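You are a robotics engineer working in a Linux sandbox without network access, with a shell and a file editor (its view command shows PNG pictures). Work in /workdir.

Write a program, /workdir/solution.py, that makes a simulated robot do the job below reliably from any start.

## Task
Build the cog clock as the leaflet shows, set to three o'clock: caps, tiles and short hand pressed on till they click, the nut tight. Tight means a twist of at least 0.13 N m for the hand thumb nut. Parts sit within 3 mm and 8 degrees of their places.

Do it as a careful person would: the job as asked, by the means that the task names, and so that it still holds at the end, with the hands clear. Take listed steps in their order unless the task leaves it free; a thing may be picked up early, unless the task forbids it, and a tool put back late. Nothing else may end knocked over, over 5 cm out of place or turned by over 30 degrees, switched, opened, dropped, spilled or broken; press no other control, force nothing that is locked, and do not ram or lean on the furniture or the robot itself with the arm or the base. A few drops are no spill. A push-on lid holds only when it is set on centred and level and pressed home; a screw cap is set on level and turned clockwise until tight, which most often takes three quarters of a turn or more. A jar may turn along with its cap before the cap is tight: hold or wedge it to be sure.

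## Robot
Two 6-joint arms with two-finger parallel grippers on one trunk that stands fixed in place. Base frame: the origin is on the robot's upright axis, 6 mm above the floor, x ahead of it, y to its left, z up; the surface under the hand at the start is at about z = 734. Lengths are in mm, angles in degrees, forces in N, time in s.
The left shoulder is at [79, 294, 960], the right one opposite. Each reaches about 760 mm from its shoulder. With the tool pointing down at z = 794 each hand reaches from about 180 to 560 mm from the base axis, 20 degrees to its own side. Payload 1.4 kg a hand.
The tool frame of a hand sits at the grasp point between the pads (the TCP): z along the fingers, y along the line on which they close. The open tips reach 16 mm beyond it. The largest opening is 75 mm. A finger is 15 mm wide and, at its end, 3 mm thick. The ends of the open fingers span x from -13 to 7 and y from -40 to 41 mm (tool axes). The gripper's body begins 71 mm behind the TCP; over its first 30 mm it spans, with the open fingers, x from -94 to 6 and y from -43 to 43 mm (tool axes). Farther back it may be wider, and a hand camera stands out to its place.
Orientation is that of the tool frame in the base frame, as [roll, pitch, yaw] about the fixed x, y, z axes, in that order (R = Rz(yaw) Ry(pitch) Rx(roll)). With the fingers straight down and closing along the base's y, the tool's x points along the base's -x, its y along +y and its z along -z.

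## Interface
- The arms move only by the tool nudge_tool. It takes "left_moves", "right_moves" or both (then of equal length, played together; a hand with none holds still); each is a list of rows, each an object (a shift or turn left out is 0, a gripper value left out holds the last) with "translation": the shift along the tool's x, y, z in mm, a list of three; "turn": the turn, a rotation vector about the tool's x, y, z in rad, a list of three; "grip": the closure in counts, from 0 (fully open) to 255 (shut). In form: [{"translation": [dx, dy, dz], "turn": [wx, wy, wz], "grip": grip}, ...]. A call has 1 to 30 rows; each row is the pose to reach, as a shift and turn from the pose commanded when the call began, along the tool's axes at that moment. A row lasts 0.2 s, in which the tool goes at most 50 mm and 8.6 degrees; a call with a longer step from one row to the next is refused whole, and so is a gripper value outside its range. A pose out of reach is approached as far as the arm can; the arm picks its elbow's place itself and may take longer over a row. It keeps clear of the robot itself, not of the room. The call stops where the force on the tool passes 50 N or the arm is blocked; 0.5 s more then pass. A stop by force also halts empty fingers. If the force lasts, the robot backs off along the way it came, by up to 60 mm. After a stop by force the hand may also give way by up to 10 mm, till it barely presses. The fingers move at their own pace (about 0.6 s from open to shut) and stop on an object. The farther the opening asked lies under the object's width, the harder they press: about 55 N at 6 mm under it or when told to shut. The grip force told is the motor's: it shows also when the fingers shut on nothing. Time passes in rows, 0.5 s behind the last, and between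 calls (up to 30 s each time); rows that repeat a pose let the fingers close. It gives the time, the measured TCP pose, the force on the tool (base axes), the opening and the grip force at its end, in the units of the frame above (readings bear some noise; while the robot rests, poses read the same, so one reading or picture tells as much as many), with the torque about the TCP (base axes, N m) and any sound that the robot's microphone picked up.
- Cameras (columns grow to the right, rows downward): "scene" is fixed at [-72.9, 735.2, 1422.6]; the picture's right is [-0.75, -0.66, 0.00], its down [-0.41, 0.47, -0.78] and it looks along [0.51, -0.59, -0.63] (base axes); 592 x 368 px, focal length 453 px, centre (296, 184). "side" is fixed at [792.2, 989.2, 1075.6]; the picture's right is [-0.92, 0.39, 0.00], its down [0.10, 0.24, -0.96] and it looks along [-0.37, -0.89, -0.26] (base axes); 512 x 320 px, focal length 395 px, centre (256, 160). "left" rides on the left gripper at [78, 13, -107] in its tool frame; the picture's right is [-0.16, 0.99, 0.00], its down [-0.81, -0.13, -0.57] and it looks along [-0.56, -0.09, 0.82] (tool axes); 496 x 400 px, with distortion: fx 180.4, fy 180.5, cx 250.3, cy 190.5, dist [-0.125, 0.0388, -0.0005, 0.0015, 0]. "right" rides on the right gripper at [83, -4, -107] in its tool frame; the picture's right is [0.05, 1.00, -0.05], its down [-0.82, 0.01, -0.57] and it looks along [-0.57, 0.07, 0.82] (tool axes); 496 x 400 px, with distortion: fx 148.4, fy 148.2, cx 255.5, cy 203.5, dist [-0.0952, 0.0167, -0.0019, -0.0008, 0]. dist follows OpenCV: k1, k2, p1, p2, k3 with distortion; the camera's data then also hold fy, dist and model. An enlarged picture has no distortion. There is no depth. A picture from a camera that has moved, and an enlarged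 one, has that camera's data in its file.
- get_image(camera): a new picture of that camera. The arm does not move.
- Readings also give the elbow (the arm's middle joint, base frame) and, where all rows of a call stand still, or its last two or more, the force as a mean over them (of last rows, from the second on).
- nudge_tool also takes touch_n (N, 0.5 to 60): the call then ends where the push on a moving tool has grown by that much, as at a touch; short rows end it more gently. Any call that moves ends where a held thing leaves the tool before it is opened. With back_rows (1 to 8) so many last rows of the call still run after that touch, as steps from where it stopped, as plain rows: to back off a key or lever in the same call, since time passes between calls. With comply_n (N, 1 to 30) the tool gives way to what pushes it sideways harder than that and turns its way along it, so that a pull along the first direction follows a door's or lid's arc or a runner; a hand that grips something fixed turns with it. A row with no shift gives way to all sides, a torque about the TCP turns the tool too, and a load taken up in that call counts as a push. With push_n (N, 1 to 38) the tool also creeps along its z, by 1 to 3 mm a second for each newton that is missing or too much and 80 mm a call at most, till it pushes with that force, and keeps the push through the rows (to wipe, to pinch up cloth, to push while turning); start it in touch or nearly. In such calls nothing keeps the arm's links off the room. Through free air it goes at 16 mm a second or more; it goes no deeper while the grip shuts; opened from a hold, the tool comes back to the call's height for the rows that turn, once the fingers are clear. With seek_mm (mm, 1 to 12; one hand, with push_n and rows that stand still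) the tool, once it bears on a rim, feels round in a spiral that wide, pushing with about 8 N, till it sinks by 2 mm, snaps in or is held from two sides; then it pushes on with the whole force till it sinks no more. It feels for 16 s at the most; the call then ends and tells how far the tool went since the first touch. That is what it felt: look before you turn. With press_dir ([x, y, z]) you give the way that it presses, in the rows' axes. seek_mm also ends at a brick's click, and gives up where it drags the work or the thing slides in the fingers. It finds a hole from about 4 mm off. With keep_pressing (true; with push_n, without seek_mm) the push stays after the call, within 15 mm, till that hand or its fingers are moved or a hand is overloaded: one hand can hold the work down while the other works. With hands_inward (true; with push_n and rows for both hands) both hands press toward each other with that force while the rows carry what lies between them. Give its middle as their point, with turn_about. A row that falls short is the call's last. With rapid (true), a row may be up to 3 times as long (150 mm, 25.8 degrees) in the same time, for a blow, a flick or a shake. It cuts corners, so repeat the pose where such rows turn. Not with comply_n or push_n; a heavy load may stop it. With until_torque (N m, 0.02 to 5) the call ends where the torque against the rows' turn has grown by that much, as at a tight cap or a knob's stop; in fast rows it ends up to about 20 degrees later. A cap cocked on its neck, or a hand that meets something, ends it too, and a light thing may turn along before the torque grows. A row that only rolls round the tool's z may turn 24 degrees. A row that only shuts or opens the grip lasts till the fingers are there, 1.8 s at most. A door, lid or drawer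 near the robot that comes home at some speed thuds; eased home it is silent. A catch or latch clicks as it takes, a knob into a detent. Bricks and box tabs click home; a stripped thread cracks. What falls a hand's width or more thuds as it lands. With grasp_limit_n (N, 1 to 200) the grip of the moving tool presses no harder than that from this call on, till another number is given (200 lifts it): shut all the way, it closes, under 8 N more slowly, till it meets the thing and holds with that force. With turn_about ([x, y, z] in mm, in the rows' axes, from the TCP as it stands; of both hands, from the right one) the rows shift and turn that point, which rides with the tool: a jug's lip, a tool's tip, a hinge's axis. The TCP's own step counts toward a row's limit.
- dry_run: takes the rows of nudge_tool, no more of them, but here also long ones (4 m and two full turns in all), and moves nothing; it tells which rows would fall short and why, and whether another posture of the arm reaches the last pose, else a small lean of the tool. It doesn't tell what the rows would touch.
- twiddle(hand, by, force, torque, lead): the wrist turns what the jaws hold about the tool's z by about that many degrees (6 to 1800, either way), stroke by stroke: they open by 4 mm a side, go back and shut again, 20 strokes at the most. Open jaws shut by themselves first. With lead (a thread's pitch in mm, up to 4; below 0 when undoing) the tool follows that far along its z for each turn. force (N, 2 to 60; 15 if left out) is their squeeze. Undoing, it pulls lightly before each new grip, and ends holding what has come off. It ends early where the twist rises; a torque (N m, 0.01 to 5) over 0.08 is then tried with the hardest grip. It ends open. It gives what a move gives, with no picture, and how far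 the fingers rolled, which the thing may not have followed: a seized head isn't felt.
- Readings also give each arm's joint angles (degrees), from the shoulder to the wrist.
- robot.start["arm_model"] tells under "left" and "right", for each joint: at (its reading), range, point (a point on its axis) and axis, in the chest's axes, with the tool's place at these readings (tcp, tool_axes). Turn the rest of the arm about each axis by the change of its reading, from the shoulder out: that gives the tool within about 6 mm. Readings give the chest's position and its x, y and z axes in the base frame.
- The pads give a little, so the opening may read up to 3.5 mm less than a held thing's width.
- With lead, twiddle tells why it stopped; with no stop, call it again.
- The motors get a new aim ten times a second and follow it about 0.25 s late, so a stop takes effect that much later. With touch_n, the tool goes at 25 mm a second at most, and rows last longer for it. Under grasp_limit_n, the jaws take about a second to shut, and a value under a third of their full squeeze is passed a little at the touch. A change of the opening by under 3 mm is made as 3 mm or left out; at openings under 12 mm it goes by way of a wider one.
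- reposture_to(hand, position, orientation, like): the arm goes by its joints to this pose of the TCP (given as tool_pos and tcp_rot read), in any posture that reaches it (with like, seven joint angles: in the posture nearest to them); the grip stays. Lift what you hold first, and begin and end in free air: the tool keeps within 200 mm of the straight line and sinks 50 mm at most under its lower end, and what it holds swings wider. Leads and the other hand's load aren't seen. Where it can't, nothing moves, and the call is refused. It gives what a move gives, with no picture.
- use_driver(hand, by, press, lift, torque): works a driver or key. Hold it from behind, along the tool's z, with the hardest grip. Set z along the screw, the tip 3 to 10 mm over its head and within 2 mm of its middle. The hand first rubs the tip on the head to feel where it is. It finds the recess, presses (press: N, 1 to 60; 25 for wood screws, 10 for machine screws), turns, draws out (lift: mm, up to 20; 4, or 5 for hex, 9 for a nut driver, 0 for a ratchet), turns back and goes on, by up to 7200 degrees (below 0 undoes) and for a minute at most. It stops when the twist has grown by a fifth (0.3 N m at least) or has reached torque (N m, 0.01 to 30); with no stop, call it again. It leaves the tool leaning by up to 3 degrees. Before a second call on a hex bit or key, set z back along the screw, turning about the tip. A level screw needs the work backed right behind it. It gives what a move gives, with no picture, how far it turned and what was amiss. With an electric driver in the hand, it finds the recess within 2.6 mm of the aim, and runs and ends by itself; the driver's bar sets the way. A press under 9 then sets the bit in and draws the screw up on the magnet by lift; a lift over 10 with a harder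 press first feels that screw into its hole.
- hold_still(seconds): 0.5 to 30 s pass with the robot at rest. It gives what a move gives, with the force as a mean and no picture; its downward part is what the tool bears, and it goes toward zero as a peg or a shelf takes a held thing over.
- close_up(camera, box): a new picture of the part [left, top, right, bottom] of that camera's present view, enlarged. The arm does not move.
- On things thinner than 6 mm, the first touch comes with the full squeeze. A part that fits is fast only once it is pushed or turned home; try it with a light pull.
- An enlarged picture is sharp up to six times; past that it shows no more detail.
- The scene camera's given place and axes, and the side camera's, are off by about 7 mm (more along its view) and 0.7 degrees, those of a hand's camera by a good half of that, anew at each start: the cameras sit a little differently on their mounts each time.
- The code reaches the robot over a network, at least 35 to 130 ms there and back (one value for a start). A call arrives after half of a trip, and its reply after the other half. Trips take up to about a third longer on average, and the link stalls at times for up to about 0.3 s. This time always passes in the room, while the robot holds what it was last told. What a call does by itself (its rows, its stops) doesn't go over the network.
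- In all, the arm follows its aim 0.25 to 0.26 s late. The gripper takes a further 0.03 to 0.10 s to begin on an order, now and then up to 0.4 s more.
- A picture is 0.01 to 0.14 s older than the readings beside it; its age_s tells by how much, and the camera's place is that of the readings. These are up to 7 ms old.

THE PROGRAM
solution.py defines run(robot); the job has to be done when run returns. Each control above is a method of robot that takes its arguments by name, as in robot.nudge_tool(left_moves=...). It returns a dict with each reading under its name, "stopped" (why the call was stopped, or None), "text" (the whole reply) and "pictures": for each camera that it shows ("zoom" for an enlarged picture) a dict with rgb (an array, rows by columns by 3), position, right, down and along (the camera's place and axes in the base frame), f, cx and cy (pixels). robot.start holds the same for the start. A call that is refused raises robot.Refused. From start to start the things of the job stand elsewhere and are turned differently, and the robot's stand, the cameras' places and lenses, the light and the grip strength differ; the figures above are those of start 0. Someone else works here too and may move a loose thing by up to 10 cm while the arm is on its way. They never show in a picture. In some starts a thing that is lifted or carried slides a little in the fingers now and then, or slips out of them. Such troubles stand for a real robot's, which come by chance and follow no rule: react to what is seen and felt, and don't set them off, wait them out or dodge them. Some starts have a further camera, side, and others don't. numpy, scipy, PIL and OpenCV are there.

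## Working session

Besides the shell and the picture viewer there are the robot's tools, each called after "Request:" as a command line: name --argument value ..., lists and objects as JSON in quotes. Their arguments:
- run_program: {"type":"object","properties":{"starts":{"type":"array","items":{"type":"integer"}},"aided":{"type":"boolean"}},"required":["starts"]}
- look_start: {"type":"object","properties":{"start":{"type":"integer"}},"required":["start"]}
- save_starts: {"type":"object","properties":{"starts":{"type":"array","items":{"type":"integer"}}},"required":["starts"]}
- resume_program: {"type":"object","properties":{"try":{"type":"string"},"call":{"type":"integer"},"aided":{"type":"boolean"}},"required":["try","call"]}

Start 0 reads:
time: 0.0
left_tool_pos: [341.8, 200.6, 977.2]
left_tcp_rot: [179.9, 0.4, 179.3]
left_contact_force: [-0.8, 0.4, -0.5]
left_wrist_torque: [-0.02, -0.04, -0.02]
left_opening: 75.0
left_gripper_force: 0.0
left_joint angles: [17.2, 14.7, 0.0, 88.5, 76.4, 90.3, 16.5]
left_elbow: [142.9, 273.9, 1215.0]
right_tool_pos: [271.8, -27.2, 977.6]
right_tcp_rot: [179.4, 0.1, -179.5]
right_contact_force: [-1.0, -1.6, -0.1]
right_wrist_torque: [0.0, 0.02, -0.04]
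right_opening: 75.0
right_gripper_force: 0.1
right_joint angles: [46.7, 22.4, 0.0, 78.2, 79.0, 89.6, 46.2]
right_elbow: [143.0, -212.0, 1204.1]
chest position: [0.1, -0.0, 960.0]
chest axes: [[1.0, -0.0003, 0.0], [0.0003, 1.0, 0.0], [0.0, 0.0, 1.0]]
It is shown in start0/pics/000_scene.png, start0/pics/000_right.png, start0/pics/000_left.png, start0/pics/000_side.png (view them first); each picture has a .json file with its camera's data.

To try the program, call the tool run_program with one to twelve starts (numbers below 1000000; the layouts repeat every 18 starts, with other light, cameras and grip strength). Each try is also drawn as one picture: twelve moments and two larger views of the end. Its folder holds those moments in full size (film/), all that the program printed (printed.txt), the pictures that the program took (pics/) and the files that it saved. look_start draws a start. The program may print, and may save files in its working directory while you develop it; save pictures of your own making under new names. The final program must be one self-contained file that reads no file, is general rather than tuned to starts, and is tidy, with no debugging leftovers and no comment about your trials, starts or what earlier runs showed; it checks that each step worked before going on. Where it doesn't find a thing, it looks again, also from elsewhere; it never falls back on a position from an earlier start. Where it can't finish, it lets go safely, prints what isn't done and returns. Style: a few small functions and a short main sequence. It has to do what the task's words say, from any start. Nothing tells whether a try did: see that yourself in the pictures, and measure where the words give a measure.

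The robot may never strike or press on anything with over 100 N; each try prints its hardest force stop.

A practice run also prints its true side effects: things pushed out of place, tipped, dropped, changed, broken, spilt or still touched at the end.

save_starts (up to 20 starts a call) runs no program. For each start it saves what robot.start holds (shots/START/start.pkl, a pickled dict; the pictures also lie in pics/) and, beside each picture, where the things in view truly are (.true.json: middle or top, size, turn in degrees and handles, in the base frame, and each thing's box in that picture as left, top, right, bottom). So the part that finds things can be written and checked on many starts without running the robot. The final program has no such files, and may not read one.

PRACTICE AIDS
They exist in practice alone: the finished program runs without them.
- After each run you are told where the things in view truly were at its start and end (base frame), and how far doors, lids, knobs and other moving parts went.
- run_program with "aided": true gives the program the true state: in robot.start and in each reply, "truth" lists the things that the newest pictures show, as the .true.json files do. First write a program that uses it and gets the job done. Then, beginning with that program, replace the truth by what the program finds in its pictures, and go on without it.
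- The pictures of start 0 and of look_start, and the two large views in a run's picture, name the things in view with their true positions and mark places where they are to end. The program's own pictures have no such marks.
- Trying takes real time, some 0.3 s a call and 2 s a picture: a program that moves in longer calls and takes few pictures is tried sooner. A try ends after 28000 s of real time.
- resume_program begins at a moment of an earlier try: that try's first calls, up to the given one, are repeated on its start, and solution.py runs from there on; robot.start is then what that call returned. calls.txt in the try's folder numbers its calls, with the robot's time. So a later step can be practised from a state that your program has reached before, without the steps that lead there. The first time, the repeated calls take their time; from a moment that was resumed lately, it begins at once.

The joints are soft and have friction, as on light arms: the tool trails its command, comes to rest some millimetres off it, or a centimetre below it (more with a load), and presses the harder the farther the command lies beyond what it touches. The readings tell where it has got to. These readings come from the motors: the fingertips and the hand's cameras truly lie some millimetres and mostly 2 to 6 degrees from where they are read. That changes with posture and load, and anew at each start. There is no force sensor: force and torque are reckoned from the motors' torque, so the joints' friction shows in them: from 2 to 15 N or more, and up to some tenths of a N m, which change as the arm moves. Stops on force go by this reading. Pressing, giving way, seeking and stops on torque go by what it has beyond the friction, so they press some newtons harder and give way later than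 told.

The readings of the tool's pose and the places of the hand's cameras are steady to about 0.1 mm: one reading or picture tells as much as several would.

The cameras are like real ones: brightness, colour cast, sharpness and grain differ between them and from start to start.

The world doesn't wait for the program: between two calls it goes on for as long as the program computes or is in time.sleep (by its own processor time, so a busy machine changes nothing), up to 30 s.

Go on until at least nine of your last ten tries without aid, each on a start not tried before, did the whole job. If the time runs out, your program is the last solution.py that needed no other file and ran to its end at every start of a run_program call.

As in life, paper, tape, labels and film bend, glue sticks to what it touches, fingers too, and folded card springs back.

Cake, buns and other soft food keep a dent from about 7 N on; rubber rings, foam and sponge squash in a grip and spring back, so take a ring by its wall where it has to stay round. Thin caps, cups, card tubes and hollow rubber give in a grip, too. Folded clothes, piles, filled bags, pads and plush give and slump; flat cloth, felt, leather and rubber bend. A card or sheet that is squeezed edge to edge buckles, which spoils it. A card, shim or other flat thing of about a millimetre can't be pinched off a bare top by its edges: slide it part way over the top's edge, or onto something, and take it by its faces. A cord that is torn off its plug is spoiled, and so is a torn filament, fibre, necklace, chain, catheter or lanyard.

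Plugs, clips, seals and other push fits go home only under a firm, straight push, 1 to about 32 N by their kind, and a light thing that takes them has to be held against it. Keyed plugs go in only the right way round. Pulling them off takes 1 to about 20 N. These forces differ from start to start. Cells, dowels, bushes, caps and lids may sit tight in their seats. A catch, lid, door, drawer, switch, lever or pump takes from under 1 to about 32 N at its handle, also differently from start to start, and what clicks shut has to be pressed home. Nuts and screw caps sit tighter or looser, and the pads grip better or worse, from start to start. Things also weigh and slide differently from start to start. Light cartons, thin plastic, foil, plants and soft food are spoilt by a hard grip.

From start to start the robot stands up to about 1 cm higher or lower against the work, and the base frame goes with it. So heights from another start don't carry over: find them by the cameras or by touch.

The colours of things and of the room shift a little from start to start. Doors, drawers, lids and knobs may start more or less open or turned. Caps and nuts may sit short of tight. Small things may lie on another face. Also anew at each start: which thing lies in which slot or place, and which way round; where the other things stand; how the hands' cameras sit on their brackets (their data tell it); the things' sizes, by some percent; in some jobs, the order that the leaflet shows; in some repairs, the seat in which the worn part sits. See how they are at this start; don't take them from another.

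```bash
cd /workdir; ls -laR . | head -60; cat start0/pics/*.json; nproc; free -g; python3 -V
```

```text
.:
total 16
drwxr-xr-x  4 agent agent 4096 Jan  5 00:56 .
drwxr-xr-x 22 root  root  4096 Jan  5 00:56 ..
drwxr-xr-x  2 agent agent 4096 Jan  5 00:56 pics
drwxr-xr-x  3 agent agent 4096 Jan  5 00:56 start0

./pics:
total 8
drwxr-xr-x 2 agent agent 4096 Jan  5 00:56 .
drwxr-xr-x 4 agent agent 4096 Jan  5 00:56 ..

./start0:
total 12
drwxr-xr-x 3 agent agent 4096 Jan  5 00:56 .
drwxr-xr-x 4 agent agent 4096 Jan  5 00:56 ..
drwxr-xr-x 2 agent agent 4096 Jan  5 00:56 pics

./start0/pics:
total 1144
drwxr-xr-x 2 agent agent   4096 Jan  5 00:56 .
drwxr-xr-x 3 agent agent   4096 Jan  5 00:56 ..
-rw-r--r-- 1 agent agent    274 Jan  1  1970 000_left.json
-rw-r--r-- 1 agent agent 254450 Jan  1  1970 000_left.png
-rw-r--r-- 1 agent agent    275 Jan  1  1970 000_right.json
-rw-r--r-- 1 agent agent 289067 Jan  1  1970 000_right.png
-rw-r--r-- 1 agent agent    197 Jan  1  1970 000_scene.json
-rw-r--r-- 1 agent agent 337944 Jan  1  1970 000_scene.png
-rw-r--r-- 1 agent agent    193 Jan  1  1970 000_side.json
-rw-r--r-- 1 agent agent 256848 Jan  1  1970 000_side.png
{"position": [262.9, 215.4, 1082.6], "right": [0.1724, 0.985, 0.0061], "down": [0.8045, -0.1443, 0.5761], "along": [0.5684, -0.0944, -0.8174], "f": 180.4, "cx": 250.3, "cy": 190.5, "fy": 180.5, "dist": [-0.125, 0.0388, -0.0005, 0.0015, 0], "model": "radial", "age_s": 0.043}{"position": [187.6, -33.9, 1085.7], "right": [-0.055, 0.9967, 0.0602], "down": [0.8199, 0.0106, 0.5724], "along": [0.5699, 0.0808, -0.8177], "f": 148.4, "cx": 255.5, "cy": 203.5, "fy": 148.2, "dist": [-0.0952, 0.0167, -0.0019, -0.0008, 0], "model": "radial", "age_s": 0.024}{"position": [-72.9, 735.2, 1422.6], "right": [-0.7545, -0.6563, 0.0], "down":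 [-0.4127, 0.4745, -0.7775], "along": [0.5102, -0.5867, -0.6289], "f": 453.2, "cx": 296.0, "cy": 184.0, "age_s": 0.109}{"position": [792.2, 989.2, 1075.6], "right": [-0.9219, 0.3873, 0.0], "down": [0.1026, 0.2441, -0.9643], "along": [-0.3735, -0.889, -0.2648], "f": 395.1, "cx": 256.0, "cy": 160.0, "age_s": 0.1}2
               total        used        free      shared  buff/cache   available
Mem:               3           0           3           0           0           3
Swap:              0           0           0
Python 3.13.15
```

View /workdir/start0/pics/000_scene.png

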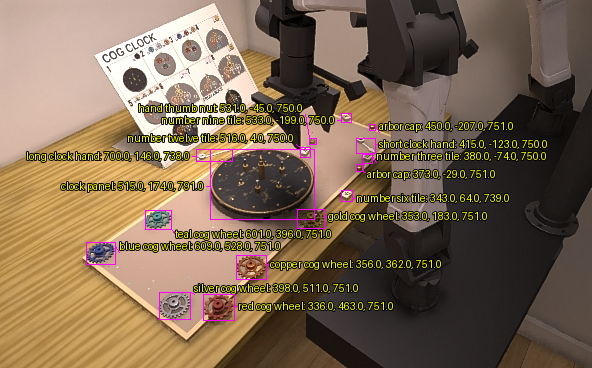

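View /workdir/start0/pics/000_right.png

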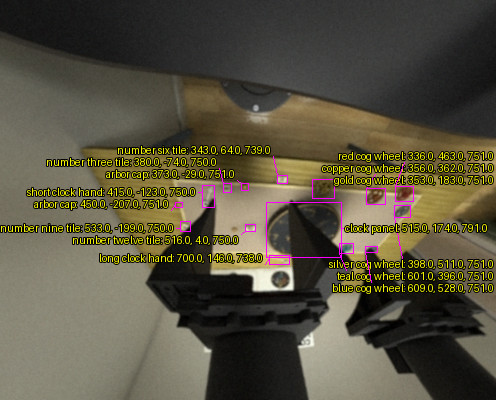

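View /workdir/start0/pics/000_left.png

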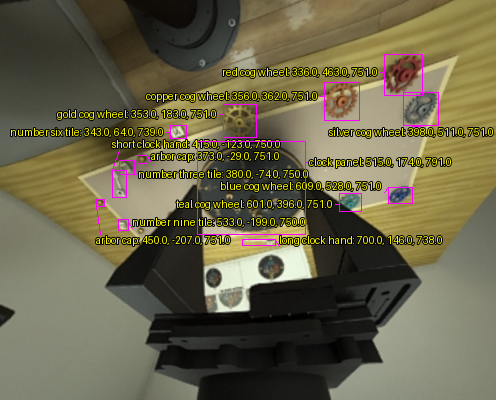

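View /workdir/start0/pics/000_side.png

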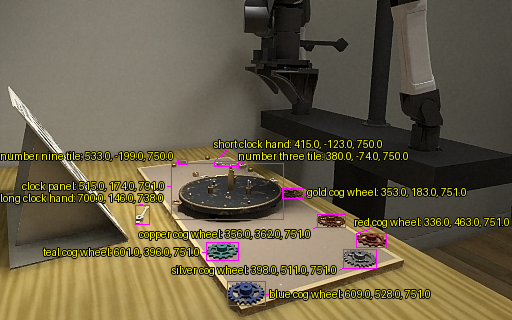

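Request:
save_starts --starts '[0,1,2,3,4,5,6,7,8,9,10,11,12,13,14,15,16,17]'

```text
shots/0: start.pkl, pics/000_scene.true.json, pics/000_right.true.json, pics/000_left.true.json, pics/000_side.true.json
shots/1: start.pkl, pics/000_scene.true.json, pics/000_right.true.json, pics/000_left.true.json, pics/000_side.true.json
shots/2: start.pkl, pics/000_scene.true.json, pics/000_right.true.json, pics/000_left.true.json, pics/000_side.true.json
shots/3: start.pkl, pics/000_scene.true.json, pics/000_right.true.json, pics/000_left.true.json, pics/000_side.true.json
shots/4: start.pkl, pics/000_scene.true.json, pics/000_right.true.json, pics/000_left.true.json, pics/000_side.true.json
shots/5: start.pkl, pics/000_scene.true.json, pics/000_right.true.json, pics/000_left.true.json, pics/000_side.true.json
shots/6: start.pkl, pics/000_scene.true.json, pics/000_right.true.json, pics/000_left.true.json, pics/000_side.true.json
shots/7: start.pkl, pics/000_scene.true.json, pics/000_right.true.json, pics/000_left.true.json, pics/000_side.true.json
shots/8: start.pkl, pics/000_scene.true.json, pics/000_right.true.json, pics/000_left.true.json, pics/000_side.true.json
shots/9: start.pkl, pics/000_scene.true.json, pics/000_right.true.json, pics/000_left.true.json, pics/000_side.true.json
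shots/10: start.pkl, pics/000_scene.true.json, pics/000_right.true.json, pics/000_left.true.json, pics/000_side.true.json
shots/11: start.pkl, pics/000_scene.true.json, pics/000_right.true.json, pics/000_left.true.json, pics/000_side.true.json
shots/12: start.pkl, pics/000_scene.true.json, pics/000_right.true.json, pics/000_left.true.json, pics/000_side.true.json
shots/13: start.pkl, pics/000_scene.true.json, pics/000_right.true.json, pics/000_left.true.json, pics/000_side.true.json
shots/14: start.pkl, pics/000_scene.true.json, pics/000_right.true.json, pics/000_left.true.json, pics/000_side.true.json
shots/15: start.pkl, pics/000_scene.true.json, pics/000_right.true.json, pics/000_left.true.json, pics/000_side.true.json
shots/16: start.pkl, pics/000_scene.true.json, pics/000_right.true.json, pics/000_left.true.json, pics/000_side.true.json
shots/17: start.pkl, pics/000_scene.true.json, pics/000_right.true.json, pics/000_left.true.json, pics/000_side.true.json
```

```bash
cd /workdir; ls -la shots/0 shots/0/pics shots/1/pics; cat shots/0/pics/000_scene.true.json; echo; python3 -c "
import pickle,numpy as np
d=pickle.load(open('shots/0/start.pkl','rb'))
for k,v in d.items():
    if k=='pictures':
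        for c,p in v.items():
            print(c,{a:(b.shape if a=='rgb' else b) for a,b in p.items()})
    else: print(k,v)
"; pip list 2>/dev/null
```

```text
shots/0:
total 2300
drwxr-xr-x  3 agent agent    4096 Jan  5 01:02 .
drwxr-xr-x 20 agent agent    4096 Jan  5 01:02 ..
drwxr-xr-x  2 agent agent    4096 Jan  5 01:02 pics
-rw-r--r--  1 agent agent 2340743 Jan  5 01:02 start.pkl

shots/0/pics:
total 1116
drwxr-xr-x 2 agent agent   4096 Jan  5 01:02 .
drwxr-xr-x 3 agent agent   4096 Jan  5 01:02 ..
-rw-r--r-- 1 agent agent    274 Jan  1  1970 000_left.json
-rw-r--r-- 1 agent agent 240566 Jan  1  1970 000_left.png
-rw-r--r-- 1 agent agent   2734 Jan  1  1970 000_left.true.json
-rw-r--r-- 1 agent agent    275 Jan  1  1970 000_right.json
-rw-r--r-- 1 agent agent 280801 Jan  1  1970 000_right.png
-rw-r--r-- 1 agent agent   2768 Jan  1  1970 000_right.true.json
-rw-r--r-- 1 agent agent    197 Jan  1  1970 000_scene.json
-rw-r--r-- 1 agent agent 319642 Jan  1  1970 000_scene.png
-rw-r--r-- 1 agent agent   2796 Jan  1  1970 000_scene.true.json
-rw-r--r-- 1 agent agent    193 Jan  1  1970 000_side.json
-rw-r--r-- 1 agent agent 250298 Jan  1  1970 000_side.png
-rw-r--r-- 1 agent agent   2652 Jan  1  1970 000_side.true.json

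shots/1/pics:
total 1164
drwxr-xr-x 2 agent agent   4096 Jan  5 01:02 .
drwxr-xr-x 3 agent agent   4096 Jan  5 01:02 ..
-rw-r--r-- 1 agent agent    273 Jan  1  1970 000_left.json
-rw-r--r-- 1 agent agent 269149 Jan  1  1970 000_left.png
-rw-r--r-- 1 agent agent   2693 Jan  1  1970 000_left.true.json
-rw-r--r-- 1 agent agent    274 Jan  1  1970 000_right.json
-rw-r--r-- 1 agent agent 226846 Jan  1  1970 000_right.png
-rw-r--r-- 1 agent agent   2642 Jan  1  1970 000_right.true.json
-rw-r--r-- 1 agent agent    196 Jan  1  1970 000_scene.json
-rw-r--r-- 1 agent agent 384873 Jan  1  1970 000_scene.png
-rw-r--r-- 1 agent agent   2758 Jan  1  1970 000_scene.true.json
-rw-r--r-- 1 agent agent    196 Jan  1  1970 000_side.json
-rw-r--r-- 1 agent agent 264320 Jan  1  1970 000_side.png
-rw-r--r-- 1 agent agent   2640 Jan  1  1970 000_side.true.json
{"time_s": 0.0, "things": [{"name": "copper cog wheel", "centre": [356.0, 362.0, 751.0], "size": [55.0, 55.0, 12.0], "yaw": 98.0, "tilt": 0, "foot_top_z": [745.0, 757.0], "box": [236, 255, 266, 279]}, {"name": "silver cog wheel", "centre": [398.0, 511.0, 751.0], "size": [53.0, 53.0, 12.0], "yaw": 24.0, "tilt": 0, "foot_top_z": [745.0, 757.0], "box": [159, 292, 190, 319]}, {"name": "teal cog wheel", "centre": [601.0, 396.0, 751.0], "size": [53.0, 53.0, 12.0], "yaw": 64.0, "tilt": 0, "foot_top_z": [745.0, 757.0], "box": [145, 210, 171, 229]}, {"name": "gold cog wheel", "centre": [353.0, 183.0, 751.0], "size": [55.0, 55.0, 12.0], "yaw": -18.0, "tilt": 0, "foot_top_z": [745.0, 757.0], "box": [297, 209, 324, 228]}, {"name": "red cog wheel", "centre": [336.0, 463.0, 751.0], "size": [51.0, 51.0, 12.0], "yaw": 99.0, "tilt": 0, "foot_top_z": [745.0, 757.0], "box": [203, 294, 234, 320]}, {"name": "blue cog wheel", "centre": [609.0, 528.0, 751.0],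 "size": [52.0, 52.0, 12.0], "yaw": -113.0, "tilt": 0, "foot_top_z": [745.0, 757.0], "box": [86, 242, 115, 264]}, {"name": "long clock hand", "centre": [700.0, 146.0, 738.0], "size": [101.0, 18.0, 8.0], "yaw": -111.0, "tilt": 0, "foot_top_z": [734.0, 742.0], "box": [196, 149, 232, 161]}, {"name": "arbor cap", "centre": [373.0, -29.0, 751.0], "size": [16.0, 16.0, 11.0], "yaw": -169.0, "tilt": 0, "foot_top_z": [745.0, 756.0], "box": [356, 164, 363, 171]}, {"name": "arbor cap", "centre": [450.0, -207.0, 751.0], "size": [16.0, 16.0, 11.0], "yaw": -81.0, "tilt": 0, "foot_top_z": [745.0, 756.0], "box": [369, 124, 375, 130]}, {"name": "number twelve tile", "centre": [516.0, 4.0, 750.0], "size": [30.0, 18.0, 10.0], "yaw": -74.0, "tilt": 0, "foot_top_z": [745.0, 755.0], "box": [300, 147, 310, 157]}, {"name": "number three tile", "centre": [380.0, -74.0, 750.0], "size": [21.0, 18.0, 10.0], "yaw": 6.0, "tilt": 0, "foot_top_z": [745.0, 755.0], "box": [362, 154, 372, 163]}, {"name": "number six tile", "centre": [343.0, 64.0, 739.0], "size": [24.0, 18.0, 10.0], "yaw": -86.0, "tilt": 0, "foot_top_z": [734.0, 744.0], "box": [341, 190, 352, 201]}, {"name": "number nine tile", "centre": [533.0, -199.0, 750.0], "size": [27.0, 18.0, 10.0], "yaw": 155.0, "tilt": 0, "foot_top_z": [745.0, 755.0], "box": [341, 113, 351, 122]}, {"name": "short clock hand", "centre": [415.0, -123.0, 750.0], "size": [75.0, 18.0, 9.0], "yaw": 162.0, "tilt": 0, "foot_top_z": [745.0, 754.0], "box": [356, 138, 375, 153]}, {"name": "hand thumb nut", "centre": [531.0, -45.0, 750.0], "size": [17.0, 16.0, 10.0], "yaw": -170.0, "tilt": 0, "foot_top_z": [745.0, 755.0], "box": [309, 138, 316, 144]}, {"name": "clock panel", "centre": [515.0, 174.0, 791.0], "size": [238.0, 259.0, 92.0], "yaw": -87.0, "tilt": 0, "foot_top_z": [745.0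, 837.0], "box": [210, 149, 314, 219]}]}
stopped None
text time: 0.0
left_tool_pos: [341.8, 200.6, 977.2]
left_tcp_rot: [179.9, 0.4, 179.3]
left_contact_force: [-0.8, 0.4, -0.5]
left_wrist_torque: [-0.02, -0.04, -0.02]
left_opening: 75.0
left_gripper_force: 0.0
left_joint angles: [17.2, 14.7, 0.0, 88.5, 76.4, 90.3, 16.5]
left_elbow: [142.9, 273.9, 1215.0]
right_tool_pos: [271.8, -27.2, 977.6]
right_tcp_rot: [179.4, 0.1, -179.5]
right_contact_force: [-1.0, -1.6, -0.1]
right_wrist_torque: [0.0, 0.02, -0.04]
right_opening: 75.0
right_gripper_force: 0.1
right_joint angles: [46.7, 22.4, 0.0, 78.2, 79.0, 89.6, 46.2]
right_elbow: [143.0, -212.0, 1204.1]
chest position: [0.1, -0.0, 960.0]
chest axes: [[1.0, -0.0003, 0.0], [0.0003, 1.0, 0.0], [0.0, 0.0, 1.0]]
time 0.0
left_tool_pos [341.8, 200.6, 977.2]
left_tcp_rot [179.9, 0.4, 179.3]
left_contact_force [-0.8, 0.4, -0.5]
left_wrist_torque [-0.02, -0.04, -0.02]
left_opening 75.0
left_gripper_force 0.0
left_joint angles [17.2, 14.7, 0.0, 88.5, 76.4, 90.3, 16.5]
left_elbow [142.9, 273.9, 1215.0]
right_tool_pos [271.8, -27.2, 977.6]
right_tcp_rot [179.4, 0.1, -179.5]
right_contact_force [-1.0, -1.6, -0.1]
right_wrist_torque [0.0, 0.02, -0.04]
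right_opening 75.0
right_gripper_force 0.1
right_joint angles [46.7, 22.4, 0.0, 78.2, 79.0, 89.6, 46.2]
right_elbow [143.0, -212.0, 1204.1]
chest position [0.1, -0.0, 960.0]
chest axes [[1.0, -0.0003, 0.0], [0.0003, 1.0, 0.0], [0.0, 0.0, 1.0]]
scene {'position': array([ -72.9,  735.2, 1422.6]), 'right': array([-0.7545, -0.6563,  0.    ]), 'down': array([-0.4127,  0.4745, -0.7775]), 'along': array([ 0.5102, -0.5867, -0.6289]), 'f': 453.2, 'cx': 296.0, 'cy': 184.0, 'age_s': 0.109, 'rgb': (368, 592, 3)}
right {'position': array([ 187.6,  -33.9, 1085.7]), 'right': array([-0.055 ,  0.9967,  0.0602]), 'down': array([0.8199, 0.0106, 0.5724]), 'along': array([ 0.5699,  0.0808, -0.8177]), 'f': 148.4, 'cx': 255.5, 'cy': 203.5, 'fy': 148.2, 'dist': array([-0.0952,  0.0167, -0.0019, -0.0008,  0.    ]), 'model': 'radial', 'age_s': 0.024, 'rgb': (400, 496, 3)}
left {'position': array([ 262.9,  215.4, 1082.6]), 'right': array([0.1724, 0.985 , 0.0061]), 'down': array([ 0.8045, -0.1443,  0.5761]), 'along': array([ 0.5684, -0.0944, -0.8174]), 'f': 180.4, 'cx': 250.3, 'cy': 190.5, 'fy': 180.5, 'dist': array([-0.125 ,  0.0388, -0.0005,  0.0015,  0.    ]), 'model': 'radial', 'age_s': 0.043, 'rgb': (400, 496, 3)}
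side {'position': array([ 792.2,  989.2, 1075.6]), 'right': array([-0.9219,  0.3873,  0.    ]), 'down': array([ 0.1026,  0.2441, -0.9643]), 'along': array([-0.3735, -0.889 , -0.2648]), 'f': 395.1, 'cx': 256.0, 'cy': 160.0, 'age_s': 0.1, 'rgb': (320, 512, 3)}
arm_model {'left': {'at': [17.17, 14.67, 0.0, 88.53, 76.44, 90.26, 16.51], 'range': [[-148.0, 173.0], [-88.0, 118.0], [0.0, 0.0], [2.0, 175.0], [-88.0, 88.0], [2.0, 178.0], [-118.0, 118.0]], 'point': [[60.0, 300.0, -40.9], [79.1, 294.1, 0.0], [79.1, 294.1, 0.0], [143.0, 274.3, 255.4], [384.0, 199.9, 257.9], [422.2, 188.1, 184.2], [384.7, 199.9, 148.6]], 'axis': [[0.0, 0.0, -1.0], [0.2952, 0.9554, 0.0], [0.0, 0.0, 0.0], [0.2952, 0.9554, 0.0], [0.2952, 0.9554, 0.0], [0.9554, -0.2952, 0.0064], [-0.0075, -0.0024, 1.0]], 'slides': [False, False, False, False, False, False, False], 'tcp': [341.7, 200.7, 17.3], 'tool_axes': [[-0.9999, 0.0115, -0.0074], [0.0115, 0.9999, 0.0025], [0.0075, 0.0024, -1.0]]}, 'right': {'at': [46.71, 22.4, 0.0, 78.16, 78.97, 89.63, 46.23], 'range': [[-148.0, 173.0], [-88.0, 118.0], [0.0, 0.0], [2.0, 175.0], [-88.0, 88.0], [2.0, 178.0], [-118.0, 118.0]], 'point': [[60.0, -300.0, -40.9], [73.7, -285.4, 0.0], [73.7, -285.4, 0.0], [142.7, -212.2, 244.1], [315.4, -28.9, 258.1], [342.9, 0.3, 184.5], [315.8, -28.1, 148.8]], 'axis': [[0.0, 0.0, 1.0], [-0.7279, 0.6856, 0.0], [0.0, 0.0, 0.0], [-0.7279, 0.6856, 0.0], [-0.7279, 0.6856, 0.0], [-0.6856, -0.7279, -0.0081], [0.0008, 0.0104, -0.9999]], 'slides': [False, False, False, False, False, False, False], 'tcp': [271.9, -27.1, 17.8], 'tool_axes': [[-1.0, -0.0085, -0.0009], [-0.0085, 0.9999, 0.0104], [0.0008, 0.0104, -0.9999]]}}
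```

```bash
cd /workdir; python3 -c "
import pickle,numpy as np,json
for s in range(18):
    d=pickle.load(open(f'shots/{s}/start.pkl','rb'))
    print('=====',s,d['left_tool_pos'],d['right_tool_pos'],d['chest position'], [ (c,p['rgb'].shape[:2],p['f'],p['position'].round()) for c,p in d['pictures'].items()])
    T={}
    for c in ['scene','left','right','side']:
        try:
            for t in json.load(open(f'shots/{s}/pics/000_{c}.true.json'))['things']:
                T[(t['name'],tuple(t['centre']))]=t
        except Exception as e: print(e)
    for t in T.values(): print('  ',t['name'][:14],[int(x) for x in t['centre']],[int(x) for x in t['size']],int(t['yaw']),t['tilt'],int(t['foot_top_z'][0]), {k:v for k,v in t.items() if k not in ('name','centre','size','yaw','tilt','foot_top_z','box')} or '', end=';')
    print()
" | head -24
```

```text
===== 0 [341.8, 200.6, 977.2] [271.8, -27.2, 977.6] [0.1, -0.0, 960.0] [('scene', (368, 592), 453.2, array([ -73.,  735., 1423.])), ('right', (400, 496), 148.4, array([ 188.,  -34., 1086.])), ('left', (400, 496), 180.4, array([ 263.,  215., 1083.])), ('side', (320, 512), 395.1, array([ 792.,  989., 1076.]))]
   copper cog whe [356, 362, 751] [55, 55, 12] 98 0 745 ;   silver cog whe [398, 511, 751] [53, 53, 12] 24 0 745 ;   teal cog wheel [601, 396, 751] [53, 53, 12] 64 0 745 ;   gold cog wheel [353, 183, 751] [55, 55, 12] -18 0 745 ;   red cog wheel [336, 463, 751] [51, 51, 12] 99 0 745 ;   blue cog wheel [609, 528, 751] [52, 52, 12] -113 0 745 ;   long clock han [700, 146, 738] [101, 18, 8] -111 0 734 ;   arbor cap [373, -29, 751] [16, 16, 11] -169 0 745 ;   arbor cap [450, -207, 751] [16, 16, 11] -81 0 745 ;   number twelve  [516, 4, 750] [30, 18, 10] -74 0 745 ;   number three t [380, -74, 750] [21, 18, 10] 6 0 745 ;   number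 six til [343, 64, 739] [24, 18, 10] -86 0 734 ;   number nine ti [533, -199, 750] [27, 18, 10] 155 0 745 ;   short clock ha [415, -123, 750] [75, 18, 9] 162 0 745 ;   hand thumb nut [531, -45, 750] [17, 16, 10] -170 0 745 ;   clock panel [515, 174, 791] [238, 259, 92] -87 0 745 ;
===== 1 [323.8, 360.0, 999.3] [271.7, -36.7, 975.8] [0.1, -0.1, 960.1] [('scene', (368, 592), 410.5, array([ 186., -318., 1710.])), ('right', (400, 496), 165.2, array([ 189.,  -45., 1082.])), ('left', (400, 496), 173.6, array([ 239.,  365., 1102.])), ('side', (320, 512), 439.6, array([  58., 1040., 1073.]))]
   copper cog whe [555, 480, 750] [52, 52, 11] 67 0 745 ;   silver cog whe [358, 378, 750] [49, 49, 11] -29 0 745 ;   teal cog wheel [702, 428, 740] [50, 50, 11] 158 0 734 ;   gold cog wheel [320, 505, 750] [52, 52, 11] 158 0 745 ;   red cog wheel [417, 476, 750] [47, 47, 11] 46 0 745 ;   blue cog wheel [483, 378, 750] [48, 48, 11] 83 0 745 ;   long clock han [632, 18, 749] [95, 17, 7] -45 0 745 ;   arbor cap [471, 7, 750] [15, 15, 10] -25 0 745 ;   arbor cap [601, -196, 750] [15, 15, 10] -141 0 745 ;   arbor cap [477, -93, 750] [15, 15, 10] 132 0 745 ;   number twelve  [404, -194, 749] [28, 17, 9] -70 0 745 ;   number three t [371, -112, 749] [20, 17, 9] -18 0 745 ;   number six til [526, -6, 749] [22, 17, 9] 125 0 745 ;   number nine ti [490, -159, 749] [25, 17, 9] 141 0 745 ;   short clock ha [336, -33, 738] [71, 17, 8] -87 0 734 ;   hand thumb nut [347, 122, 749] [16, 15, 9] 161 0 745 ;
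===== 2 [270.5, 48.1, 995.0] [328.1, -220.2, 998.0] [0.2, 0.0, 960.2] [('scene', (368, 592), 436.6, array([ 364.,  654., 1557.])), ('right', (400, 496), 153.7, array([ 244., -230., 1102.])), ('left', (400, 496), 179.3, array([ 192.,   61., 1097.])), ('side', (320, 512), 439.6, array([ -60., 1057., 1364.]))]
   copper cog whe [353, 133, 746] [54, 54, 12] -133 21 727 ;   silver cog whe [484, 184, 748] [51, 51, 12] -42 0 742 ;   teal cog wheel [669, 233, 748] [52, 52, 12] 143 0 742 ;   gold cog wheel [404, 323, 748] [54, 54, 12] 48 0 742 ;   red cog wheel [503, 276, 748] [49, 49, 12] -160 0 742 ;   blue cog wheel [581, 226, 748] [50, 50, 12] -72 0 742 ;   long clock han [677, -288, 746] [98, 17, 8] -104 0 742 ;   arbor cap [449, -298, 747] [15, 15, 11] 0 0 742 ;   arbor cap [381, -110, 747] [15, 15, 11] 69 0 742 ;   number twelve  [398, -287, 747] [29, 17, 10] 51 0 742 ;   number three t [556, -414, 736] [20, 17, 10] 116 0 731 ;   number six til [387, -161, 747] [23, 17, 10] -32 0 742 ;   number nine ti [385, -39, 747] [26, 17, 10] 145 0 742 ;   short clock ha [513, -244, 746] [73, 17, 9] 91 0 742 ;   hand thumb nut [508, -309, 747] [16, 16, 10] 172 0 742 ;   clock panel [545, -24, 787] [231, 252, 90] -86 0 742 ;
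===== 3 [331.0, 216.3, 979.2] [271.6, -36.7, 979.2] [0.1, -0.2, 959.9] [('scene', (368, 592), 482.2, array([ 228.,  968., 1065.])), ('right', (400, 496), 164.8, array([ 186.,  -48., 1082.])), ('left', (400, 496), 154.7, array([ 252.,  232., 1083.])), ('side', (320, 512), 439.6, array([  72., 1692., 1180.]))]
   copper cog whe [438, 325, 754] [52, 52, 11] 136 0 748 ;   silver cog whe [294, 285, 754] [49, 49, 11] -150 0 748 ;   teal cog wheel [603, 313, 751] [50, 50, 11] 140 17 735 ;   gold cog wheel [349, 363, 754] [52, 52, 11] -172 0 748 ;   red cog wheel [279, 415, 754] [47, 47, 11] 87 0 748 ;   blue cog wheel [505, 454, 754] [48, 48, 11] -122 0 748 ;   long clock han [625, 91, 742] [94, 17, 7] -78 0 738 ;   arbor cap [300, -101, 754] [15, 15, 10] 22 0 748 ;   arbor cap [276, 79, 743] [15, 15, 10] 24 0 738 ;   arbor cap [322, -165, 754] [15, 15, 10] 63 0 748 ;   number twelve  [439, -250, 748] [28, 17, 9] 118 22 738 ;   number three t [326, -215, 753] [19, 17, 9] 33 0 748 ;   number six til [310, -69, 753] [22, 17, 9] 83 0 748 ;   number nine ti [272, 28, 743] [25, 17, 9] 11 0 738 ;   short clock ha [411, -69, 753] [70, 17, 8] -102 0 748 ;   hand thumb nut [467, -136, 753] [16, 15, 9] -20 0 748 ;
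===== 4 [262.2, 80.8, 985.4] [296.7, -154.0, 1013.7] [0.1, -0.1, 960.0] [('scene', (368, 592), 456.2, array([ 103.,  874., 1184.])), ('right', (400, 496), 153.8, array([ 220., -168., 1117.])), ('left', (400, 496), 159.0, array([ 183.,   86., 1088.])), ('side', (320, 512), 439.6, array([-115., 1561., 1391.]))]
   copper cog whe [284, 198, 759] [55, 55, 12] -7 22 743 ;   silver cog whe [461, 314, 760] [52, 52, 12] -56 0 754 ;   teal cog wheel [576, 400, 757] [53, 53, 12] -21 20 741 ;   gold cog wheel [431, 240, 760] [55, 55, 12] 98 0 754 ;   red cog wheel [433, 421, 756] [50, 50, 12] 88 16 743 ;   blue cog wheel [534, 305, 760] [51, 51, 12] 34 0 754 ;   long clock han [507, -265, 758] [100, 18, 8] -23 0 754 ;   arbor cap [382, -219, 759] [16, 16, 11] 50 0 754 ;   arbor cap [267, -160, 759] [16, 16, 11] -123 0 754 ;   arbor cap [272, 47, 759] [16, 16, 11] -126 0 754 ;   number twelve  [286, 87, 759] [30, 18, 10] -51 0 754 ;   number three t [284, -268, 759] [21, 18, 10] 143 0 754 ;   number six til [414, -332, 748] [24, 18, 10] 80 0 743 ;   number nine ti [354, -102, 759] [27, 18, 10] 109 0 754 ;   short clock ha [317, -314, 758] [75, 18, 9] -80 0 754 ;   hand thumb nut [257, -223, 759] [17, 16, 10] 139 0 754 ;
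===== 5 [274.3, 17.9, 990.1] [314.8, -239.1, 989.7] [0.0, -0.1, 960.0] [('scene', (368, 592), 505.5, array([ 757.,  584., 1925.])), ('right', (400, 496), 170.7, array([ 233., -251., 1098.])), ('left', (400, 496), 167.6, array([ 192.,   22., 1093.])), ('side', (320, 512), 404.3, array([  31.,  768., 1195.]))]
   copper cog whe [253, 161, 760] [52, 52, 11] 84 15 748 ;   silver cog whe [457, 330, 764] [49, 49, 11] -25 0 759 ;   teal cog wheel [615, 230, 753] [50, 50, 11] -37 0 748 ;   gold cog wheel [265, 232, 761] [52, 52, 11] -6 17 748 ;   red cog wheel [318, 299, 764] [47, 47, 11] -94 0 759 ;   blue cog wheel [439, 215, 764] [48, 48, 11] -19 0 759 ;   long clock han [555, -276, 759] [95, 17, 7] 6 9 748 ;   arbor cap [303, -324, 764] [15, 15, 10] -131 0 759 ;   arbor cap [255, -162, 764] [15, 15, 10] -170 0 759 ;   arbor cap [345, -339, 764] [15, 15, 10] -2 0 759 ;   number twelve  [218, -358, 756] [28, 17, 9] 109 90 748 ;   number three t [307, -249, 763] [20, 17, 9] 180 0 759 ;   number six til [263, -210, 763] [22, 17, 9] 95 0 759 ;   number nine ti [336, -279, 763] [25, 17, 9] 174 0 759 ;   short clock ha [352, -166, 763] [71, 17, 8] -5 0 759 ;   hand thumb nut [254, -289, 763] [16, 15, 9] -8 0 759 ;
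===== 6 [331.2, 217.7, 991.2] [264.9, -64.6, 991.6] [0.1, -0.1, 959.8] [('scene', (368, 592), 471.3, array([ 120.,  870., 1388.])), ('right', (400, 496), 169.2, array([ 180.,  -80., 1099.])), ('left', (400, 496), 166.6, array([ 245.,  227., 1096.])), ('side', (320, 512), 430.6, array([ 765.,  268., 2130.]))]
   copper cog whe [345, 302, 765] [55, 55, 12] -170 0 760 ;   silver cog whe [534, 346, 765] [52, 52, 12] -102 0 760 ;   teal cog wheel [613, 391, 765] [53, 53, 12] -92 0 760 ;   gold cog wheel [472, 288, 765] [55, 55, 12] 10 0 760 ;   red cog wheel [524, 430, 765] [50, 50, 12] -119 0 760 ;   blue cog wheel [367, 497, 765] [51, 51, 12] 11 0 760 ;   long clock han [565, -89, 764] [100, 18, 8] 121 0 760 ;   arbor cap [305, -35, 754] [16, 16, 11] 150 0 749 ;   arbor cap [305, 15, 757] [16, 16, 11] -83 90 747 ;   number twelve  [410, -182, 765] [29, 18, 10] 127 0 760 ;   number three t [300, -77, 754] [21, 18, 10] -34 0 749 ;   number six til [350, -238, 765] [24, 18, 10] 42 0 760 ;   number nine ti [393, -229, 765] [27, 18, 10] 130 0 760 ;   short clock ha [476, -88, 764] [75, 18, 9] 28 0 760 ;   hand thumb nut [368, -82, 765] [17, 16, 10] -173 0 760 ;   clock panel [485, 127, 805] [236, 256, 91] -90 0 760 ;
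===== 7 [312.4, 118.5, 986.5] [301.4, -146.6, 986.3] [-0.1, -0.1, 960.0] [('scene', (368, 592), 505.5, array([  58., 1100., 1676.])), ('right', (400, 496), 185.9, array([ 215., -154., 1093.])), ('left', (400, 496), 162.0, array([ 225.,  132., 1095.])), ('side', (320, 512), 439.6, array([-272.,  678., 1325.]))]
   copper cog whe [235, 265, 761] [53, 53, 11] -108 0 755 ;   silver cog whe [375, 286, 761] [50, 50, 11] 164 0 755 ;   teal cog wheel [442, 445, 761] [51, 51, 11] -84 0 755 ;   gold cog wheel [486, 293, 761] [53, 53, 11] 132 0 755 ;   red cog wheel [215, 358, 761] [49, 49, 11] 94 0 755 ;   blue cog wheel [336, 436, 761] [49, 49, 11] 55 0 755 ;   long clock han [507, -121, 759] [97, 17, 8] -140 0 755 ;   arbor cap [414, -297, 750] [15, 15, 10] 163 0 745 ;   arbor cap [255, 13, 760] [15, 15, 10] -59 0 755 ;   arbor cap [258, -106, 750] [15, 15, 10] 91 0 745 ;   number twelve  [296, -222, 760] [29, 17, 10] 86 0 755 ;   number three t [431, -246, 760] [20, 17, 10] -14 0 755 ;   number six til [319, -278, 760] [23, 17, 10] 147 0 755 ;   number nine ti [356, -135, 760] [26, 17, 10] 156 0 755 ;   short clock ha [297, -142, 759] [72, 17, 9] -6 0 755 ;   hand thumb nut [397, -127, 760] [16, 15, 10] -145 0 755 ;
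===== 8 [268.0, 446.1, 973.0] [255.7, -100.8, 1028.7] [0.2, -0.0, 960.2] [('scene', (368, 592), 505.5, array([ 150., -343., 2076.])), ('right', (400, 496), 174.9, array([ 167., -113., 1136.])), ('left', (400, 496), 181.8, array([ 185.,  459., 1078.])), ('side', (320, 512), 439.6, array([ -60., 1187., 1182.]))]
   copper cog whe [344, 132, 744] [54, 54, 12] 7 14 732 ;   silver cog whe [574, 438, 748] [51, 51, 12] 150 0 742 ;   teal cog wheel [644, 266, 748] [52, 52, 12] 64 0 742 ;   gold cog wheel [502, 250, 748] [54, 54, 12] -104 0 742 ;   red cog wheel [382, 319, 748] [49, 49, 12] -104 0 742 ;   blue cog wheel [588, 371, 748] [50, 50, 12] 142 0 742 ;   long clock han [677, -134, 749] [99, 17, 8] -167 16 732 ;   arbor cap [509, -288, 748] [16, 16, 11] 136 0 742 ;   arbor cap [642, -235, 748] [16, 16, 11] 170 0 742 ;   arbor cap [390, -55, 748] [16, 16, 11] -114 0 742 ;   number twelve  [443, -252, 747] [29, 17, 10] 114 0 742 ;   number three t [551, -111, 747] [20, 17, 10] 116 0 742 ;   number six til [598, -308, 741] [23, 17, 10] 9 90 732 ;   number nine ti [509, -146, 747] [26, 17, 10] -6 0 742 ;   short clock ha [379, -148, 747] [74, 17, 9] 151 0 742 ;   hand thumb nut [490, -203, 747] [16, 16, 10] -37 0 742 ;
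===== 9 [296.0, 153.9, 981.5] [304.3, -138.3, 981.6] [0.2, 0.2, 960.0] [('scene', (368, 592), 505.5, array([ 693.,  924., 1753.])), ('right', (400, 496), 172.1, array([ 226., -150., 1087.])), ('left', (400, 496), 154.9, array([ 216.,  168., 1089.])), ('side', (320, 512), 398.8, array([ 159.,  899., 1142.]))]
   copper cog whe [246, 302, 754] [54, 54, 12] 107 19 738 ;   silver cog whe [468, 410, 756] [51, 51, 12] -18 0 750 ;   teal cog wheel [581, 270, 752] [52, 52, 12] -52 16 737 ;   gold cog wheel [314, 369, 756] [54, 54, 12] 89 0 750 ;   red cog wheel [400, 249, 756] [49, 49, 12] 109 0 750 ;   blue cog wheel [450, 324, 756] [50, 50, 12] -69 0 750 ;   long clock han [595, -153, 754] [98, 17, 8] 24 0 750 ;   arbor cap [303, 43, 756] [15, 15, 11] -107 0 750 ;   arbor cap [365, -56, 756] [15, 15, 11] 81 0 750 ;   number twelve  [400, -269, 755] [29, 17, 10] -36 0 750 ;   number three t [292, -8, 755] [20, 17, 10] -105 0 750 ;   number six til [427, -308, 751] [23, 17, 10] 83 45 740 ;   number nine ti [339, -269, 755] [26, 17, 10] 104 0 750 ;   short clock ha [458, -87, 755] [73, 17, 9] 51 0 750 ;   hand thumb nut [368, -135, 755] [16, 16, 10] 143 0 750 ;   clock panel [445, 74, 795] [231, 251, 89] -85 0 750 ;
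===== 10 [268.1, 62.0, 991.0] [289.6, -166.6, 991.1] [-0.0, 0.2, 960.1] [('scene', (368, 592), 407.4, array([ 575.,  657., 1469.])), ('right', (400, 496), 187.0, array([ 202., -172., 1095.])), ('left', (400, 496), 180.9, array([ 182.,   73., 1097.])), ('side', (320, 512), 439.6, array([ 189., 1154., 1316.]))]
   copper cog whe [267, 153, 762] [53, 53, 11] -8 15 750 ;   silver cog whe [331, 320, 766] [50, 50, 11] 178 0 760 ;   teal cog wheel [389, 267, 766] [51, 51, 11] 89 0 760 ;   gold cog wheel [432, 329, 766] [53, 53, 11] -73 0 760 ;   red cog wheel [506, 198, 766] [48, 48, 11] 105 0 760 ;   blue cog wheel [523, 336, 766] [49, 49, 11] -96 0 760 ;   long clock han [597, -213, 754] [96, 17, 8] -99 0 750 ;   arbor cap [232, -203, 755] [15, 15, 10] -140 0 750 ;   arbor cap [237, -129, 755] [15, 15, 10] 106 0 750 ;   arbor cap [320, -377, 755] [15, 15, 10] 142 0 750 ;   number twelve  [253, -234, 765] [28, 17, 9] 25 0 760 ;   number three t [305, -302, 765] [20, 17, 9] 152 0 760 ;   number six til [449, -179, 765] [23, 17, 9] 169 0 760 ;   number nine ti [268, -321, 765] [25, 17, 9] -75 0 760 ;   short clock ha [339, -234, 765] [72, 17, 8] 164 0 760 ;   hand thumb nut [481, -326, 765] [16, 15, 9] -65 0 760 ;
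===== 11 [262.8, 209.9, 1034.2] [321.3, -97.4, 979.5] [0.0, -0.0, 960.0] [('scene', (368, 592), 435.3, array([  12.,  783., 1422.])), ('right', (400, 496), 173.6, array([ 231., -109., 1087.])), ('left', (400, 496), 178.4, array([ 182.,  219., 1137.])), ('side', (320, 512), 439.6, array([-350., 1558., 1298.]))]
   copper cog whe [564, 444, 753] [54, 54, 12] 103 0 748 ;   silver cog whe [492, 387, 753] [51, 51, 12] -83 0 748 ;   teal cog wheel [350, 289, 753] [52, 52, 12] -80 0 748 ;   gold cog wheel [394, 490, 749] [54, 54, 12] -44 16 734 ;   red cog wheel [336, 208, 748] [49, 49, 12] -40 14 734 ;   blue cog wheel [606, 334, 753] [50, 50, 12] 82 0 748 ;   long clock han [630, 0, 751] [99, 17, 8] -127 0 748 ;   arbor cap [487, -78, 753] [16, 16, 11] 45 0 748 ;   arbor cap [382, -118, 742] [16, 16, 11] -136 0 737 ;   arbor cap [385, 90, 753] [16, 16, 11] -126 0 748 ;   number twelve  [464, -97, 752] [29, 17, 10] 142 0 748 ;   number three t [538, -59, 752] [20, 17, 10] 65 0 748 ;   number six til [474, -260, 741] [23, 17, 10] 174 0 737 ;   number nine ti [401, -264, 741] [26, 17, 10] 99 0 737 ;   short clock ha [584, -237, 741] [74, 17, 9] 177 0 737 ;   clock panel [537, 134, 793] [233, 253, 90] -83 0 748 ;Exception ignored on flushing sys.stdout:
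BrokenPipeError: [Errno 32] Broken pipe
```

```bash
cd /workdir; mkdir -p v; python3 -c "
from PIL import Image
for k in range(2):
    W=Image.new('RGB',(592*3,368*3))
    for i in range(9):
        W.paste(Image.open(f'shots/{k*9+i}/pics/000_scene.png'),(592*(i%3),368*(i//3)))
    W.save(f'v/m{k}.png')
"
```

```text
(no output)
```

View /workdir/v/m0.png

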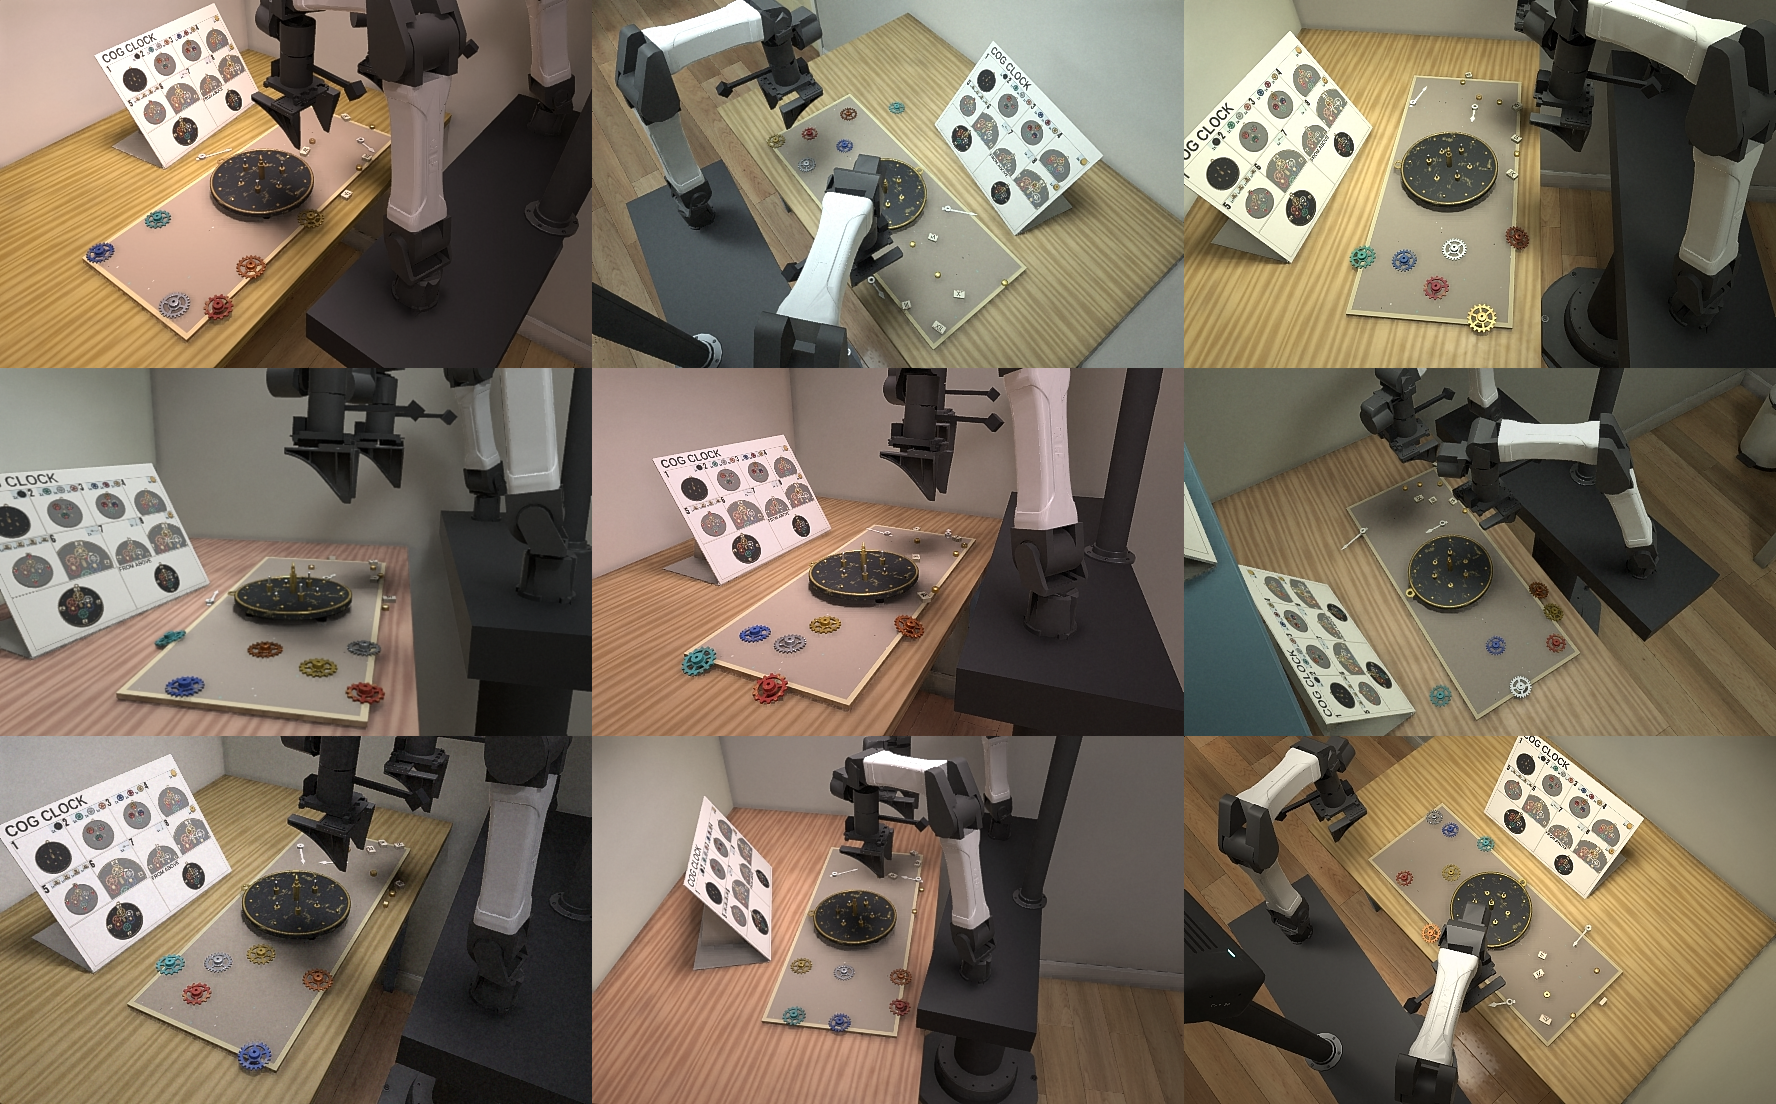

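```bash
cd /workdir; cat > solution.py <<'EOF'
import numpy as np, pickle
def run(robot):
    print(robot.start.keys(), [a for a in dir(robot) if not a.startswith('_')])
    print(robot.start.get('truth'))
    for cam,box in [('scene',[90,0,260,170]),('scene',[95,30,195,92]),('scene',[160,5,260,67]),('scene',[115,85,215,147]),('scene',[170,55,270,117]),('scene',[205,140,320,220]),('left',[190,130,320,240]),('left',[200,245,310,320]),('scene',[295,110,395,175])]:
        r=robot.close_up(camera=cam,box=box)
        print(r['text'] if cam=='left' else '', {k:(v.shape if k=='rgb' else v) for k,v in r['pictures']['zoom'].items()})
    r=robot.nudge_tool(left_moves=[{"translation":[0,0,20]}])
    print(r.keys(), r['pictures'].keys()); print(r['text'])
    r=robot.get_image(camera='left')
    print(r.keys(), r['pictures'].keys()); print(r['text'])
EOF
```

```text
(no output)
```

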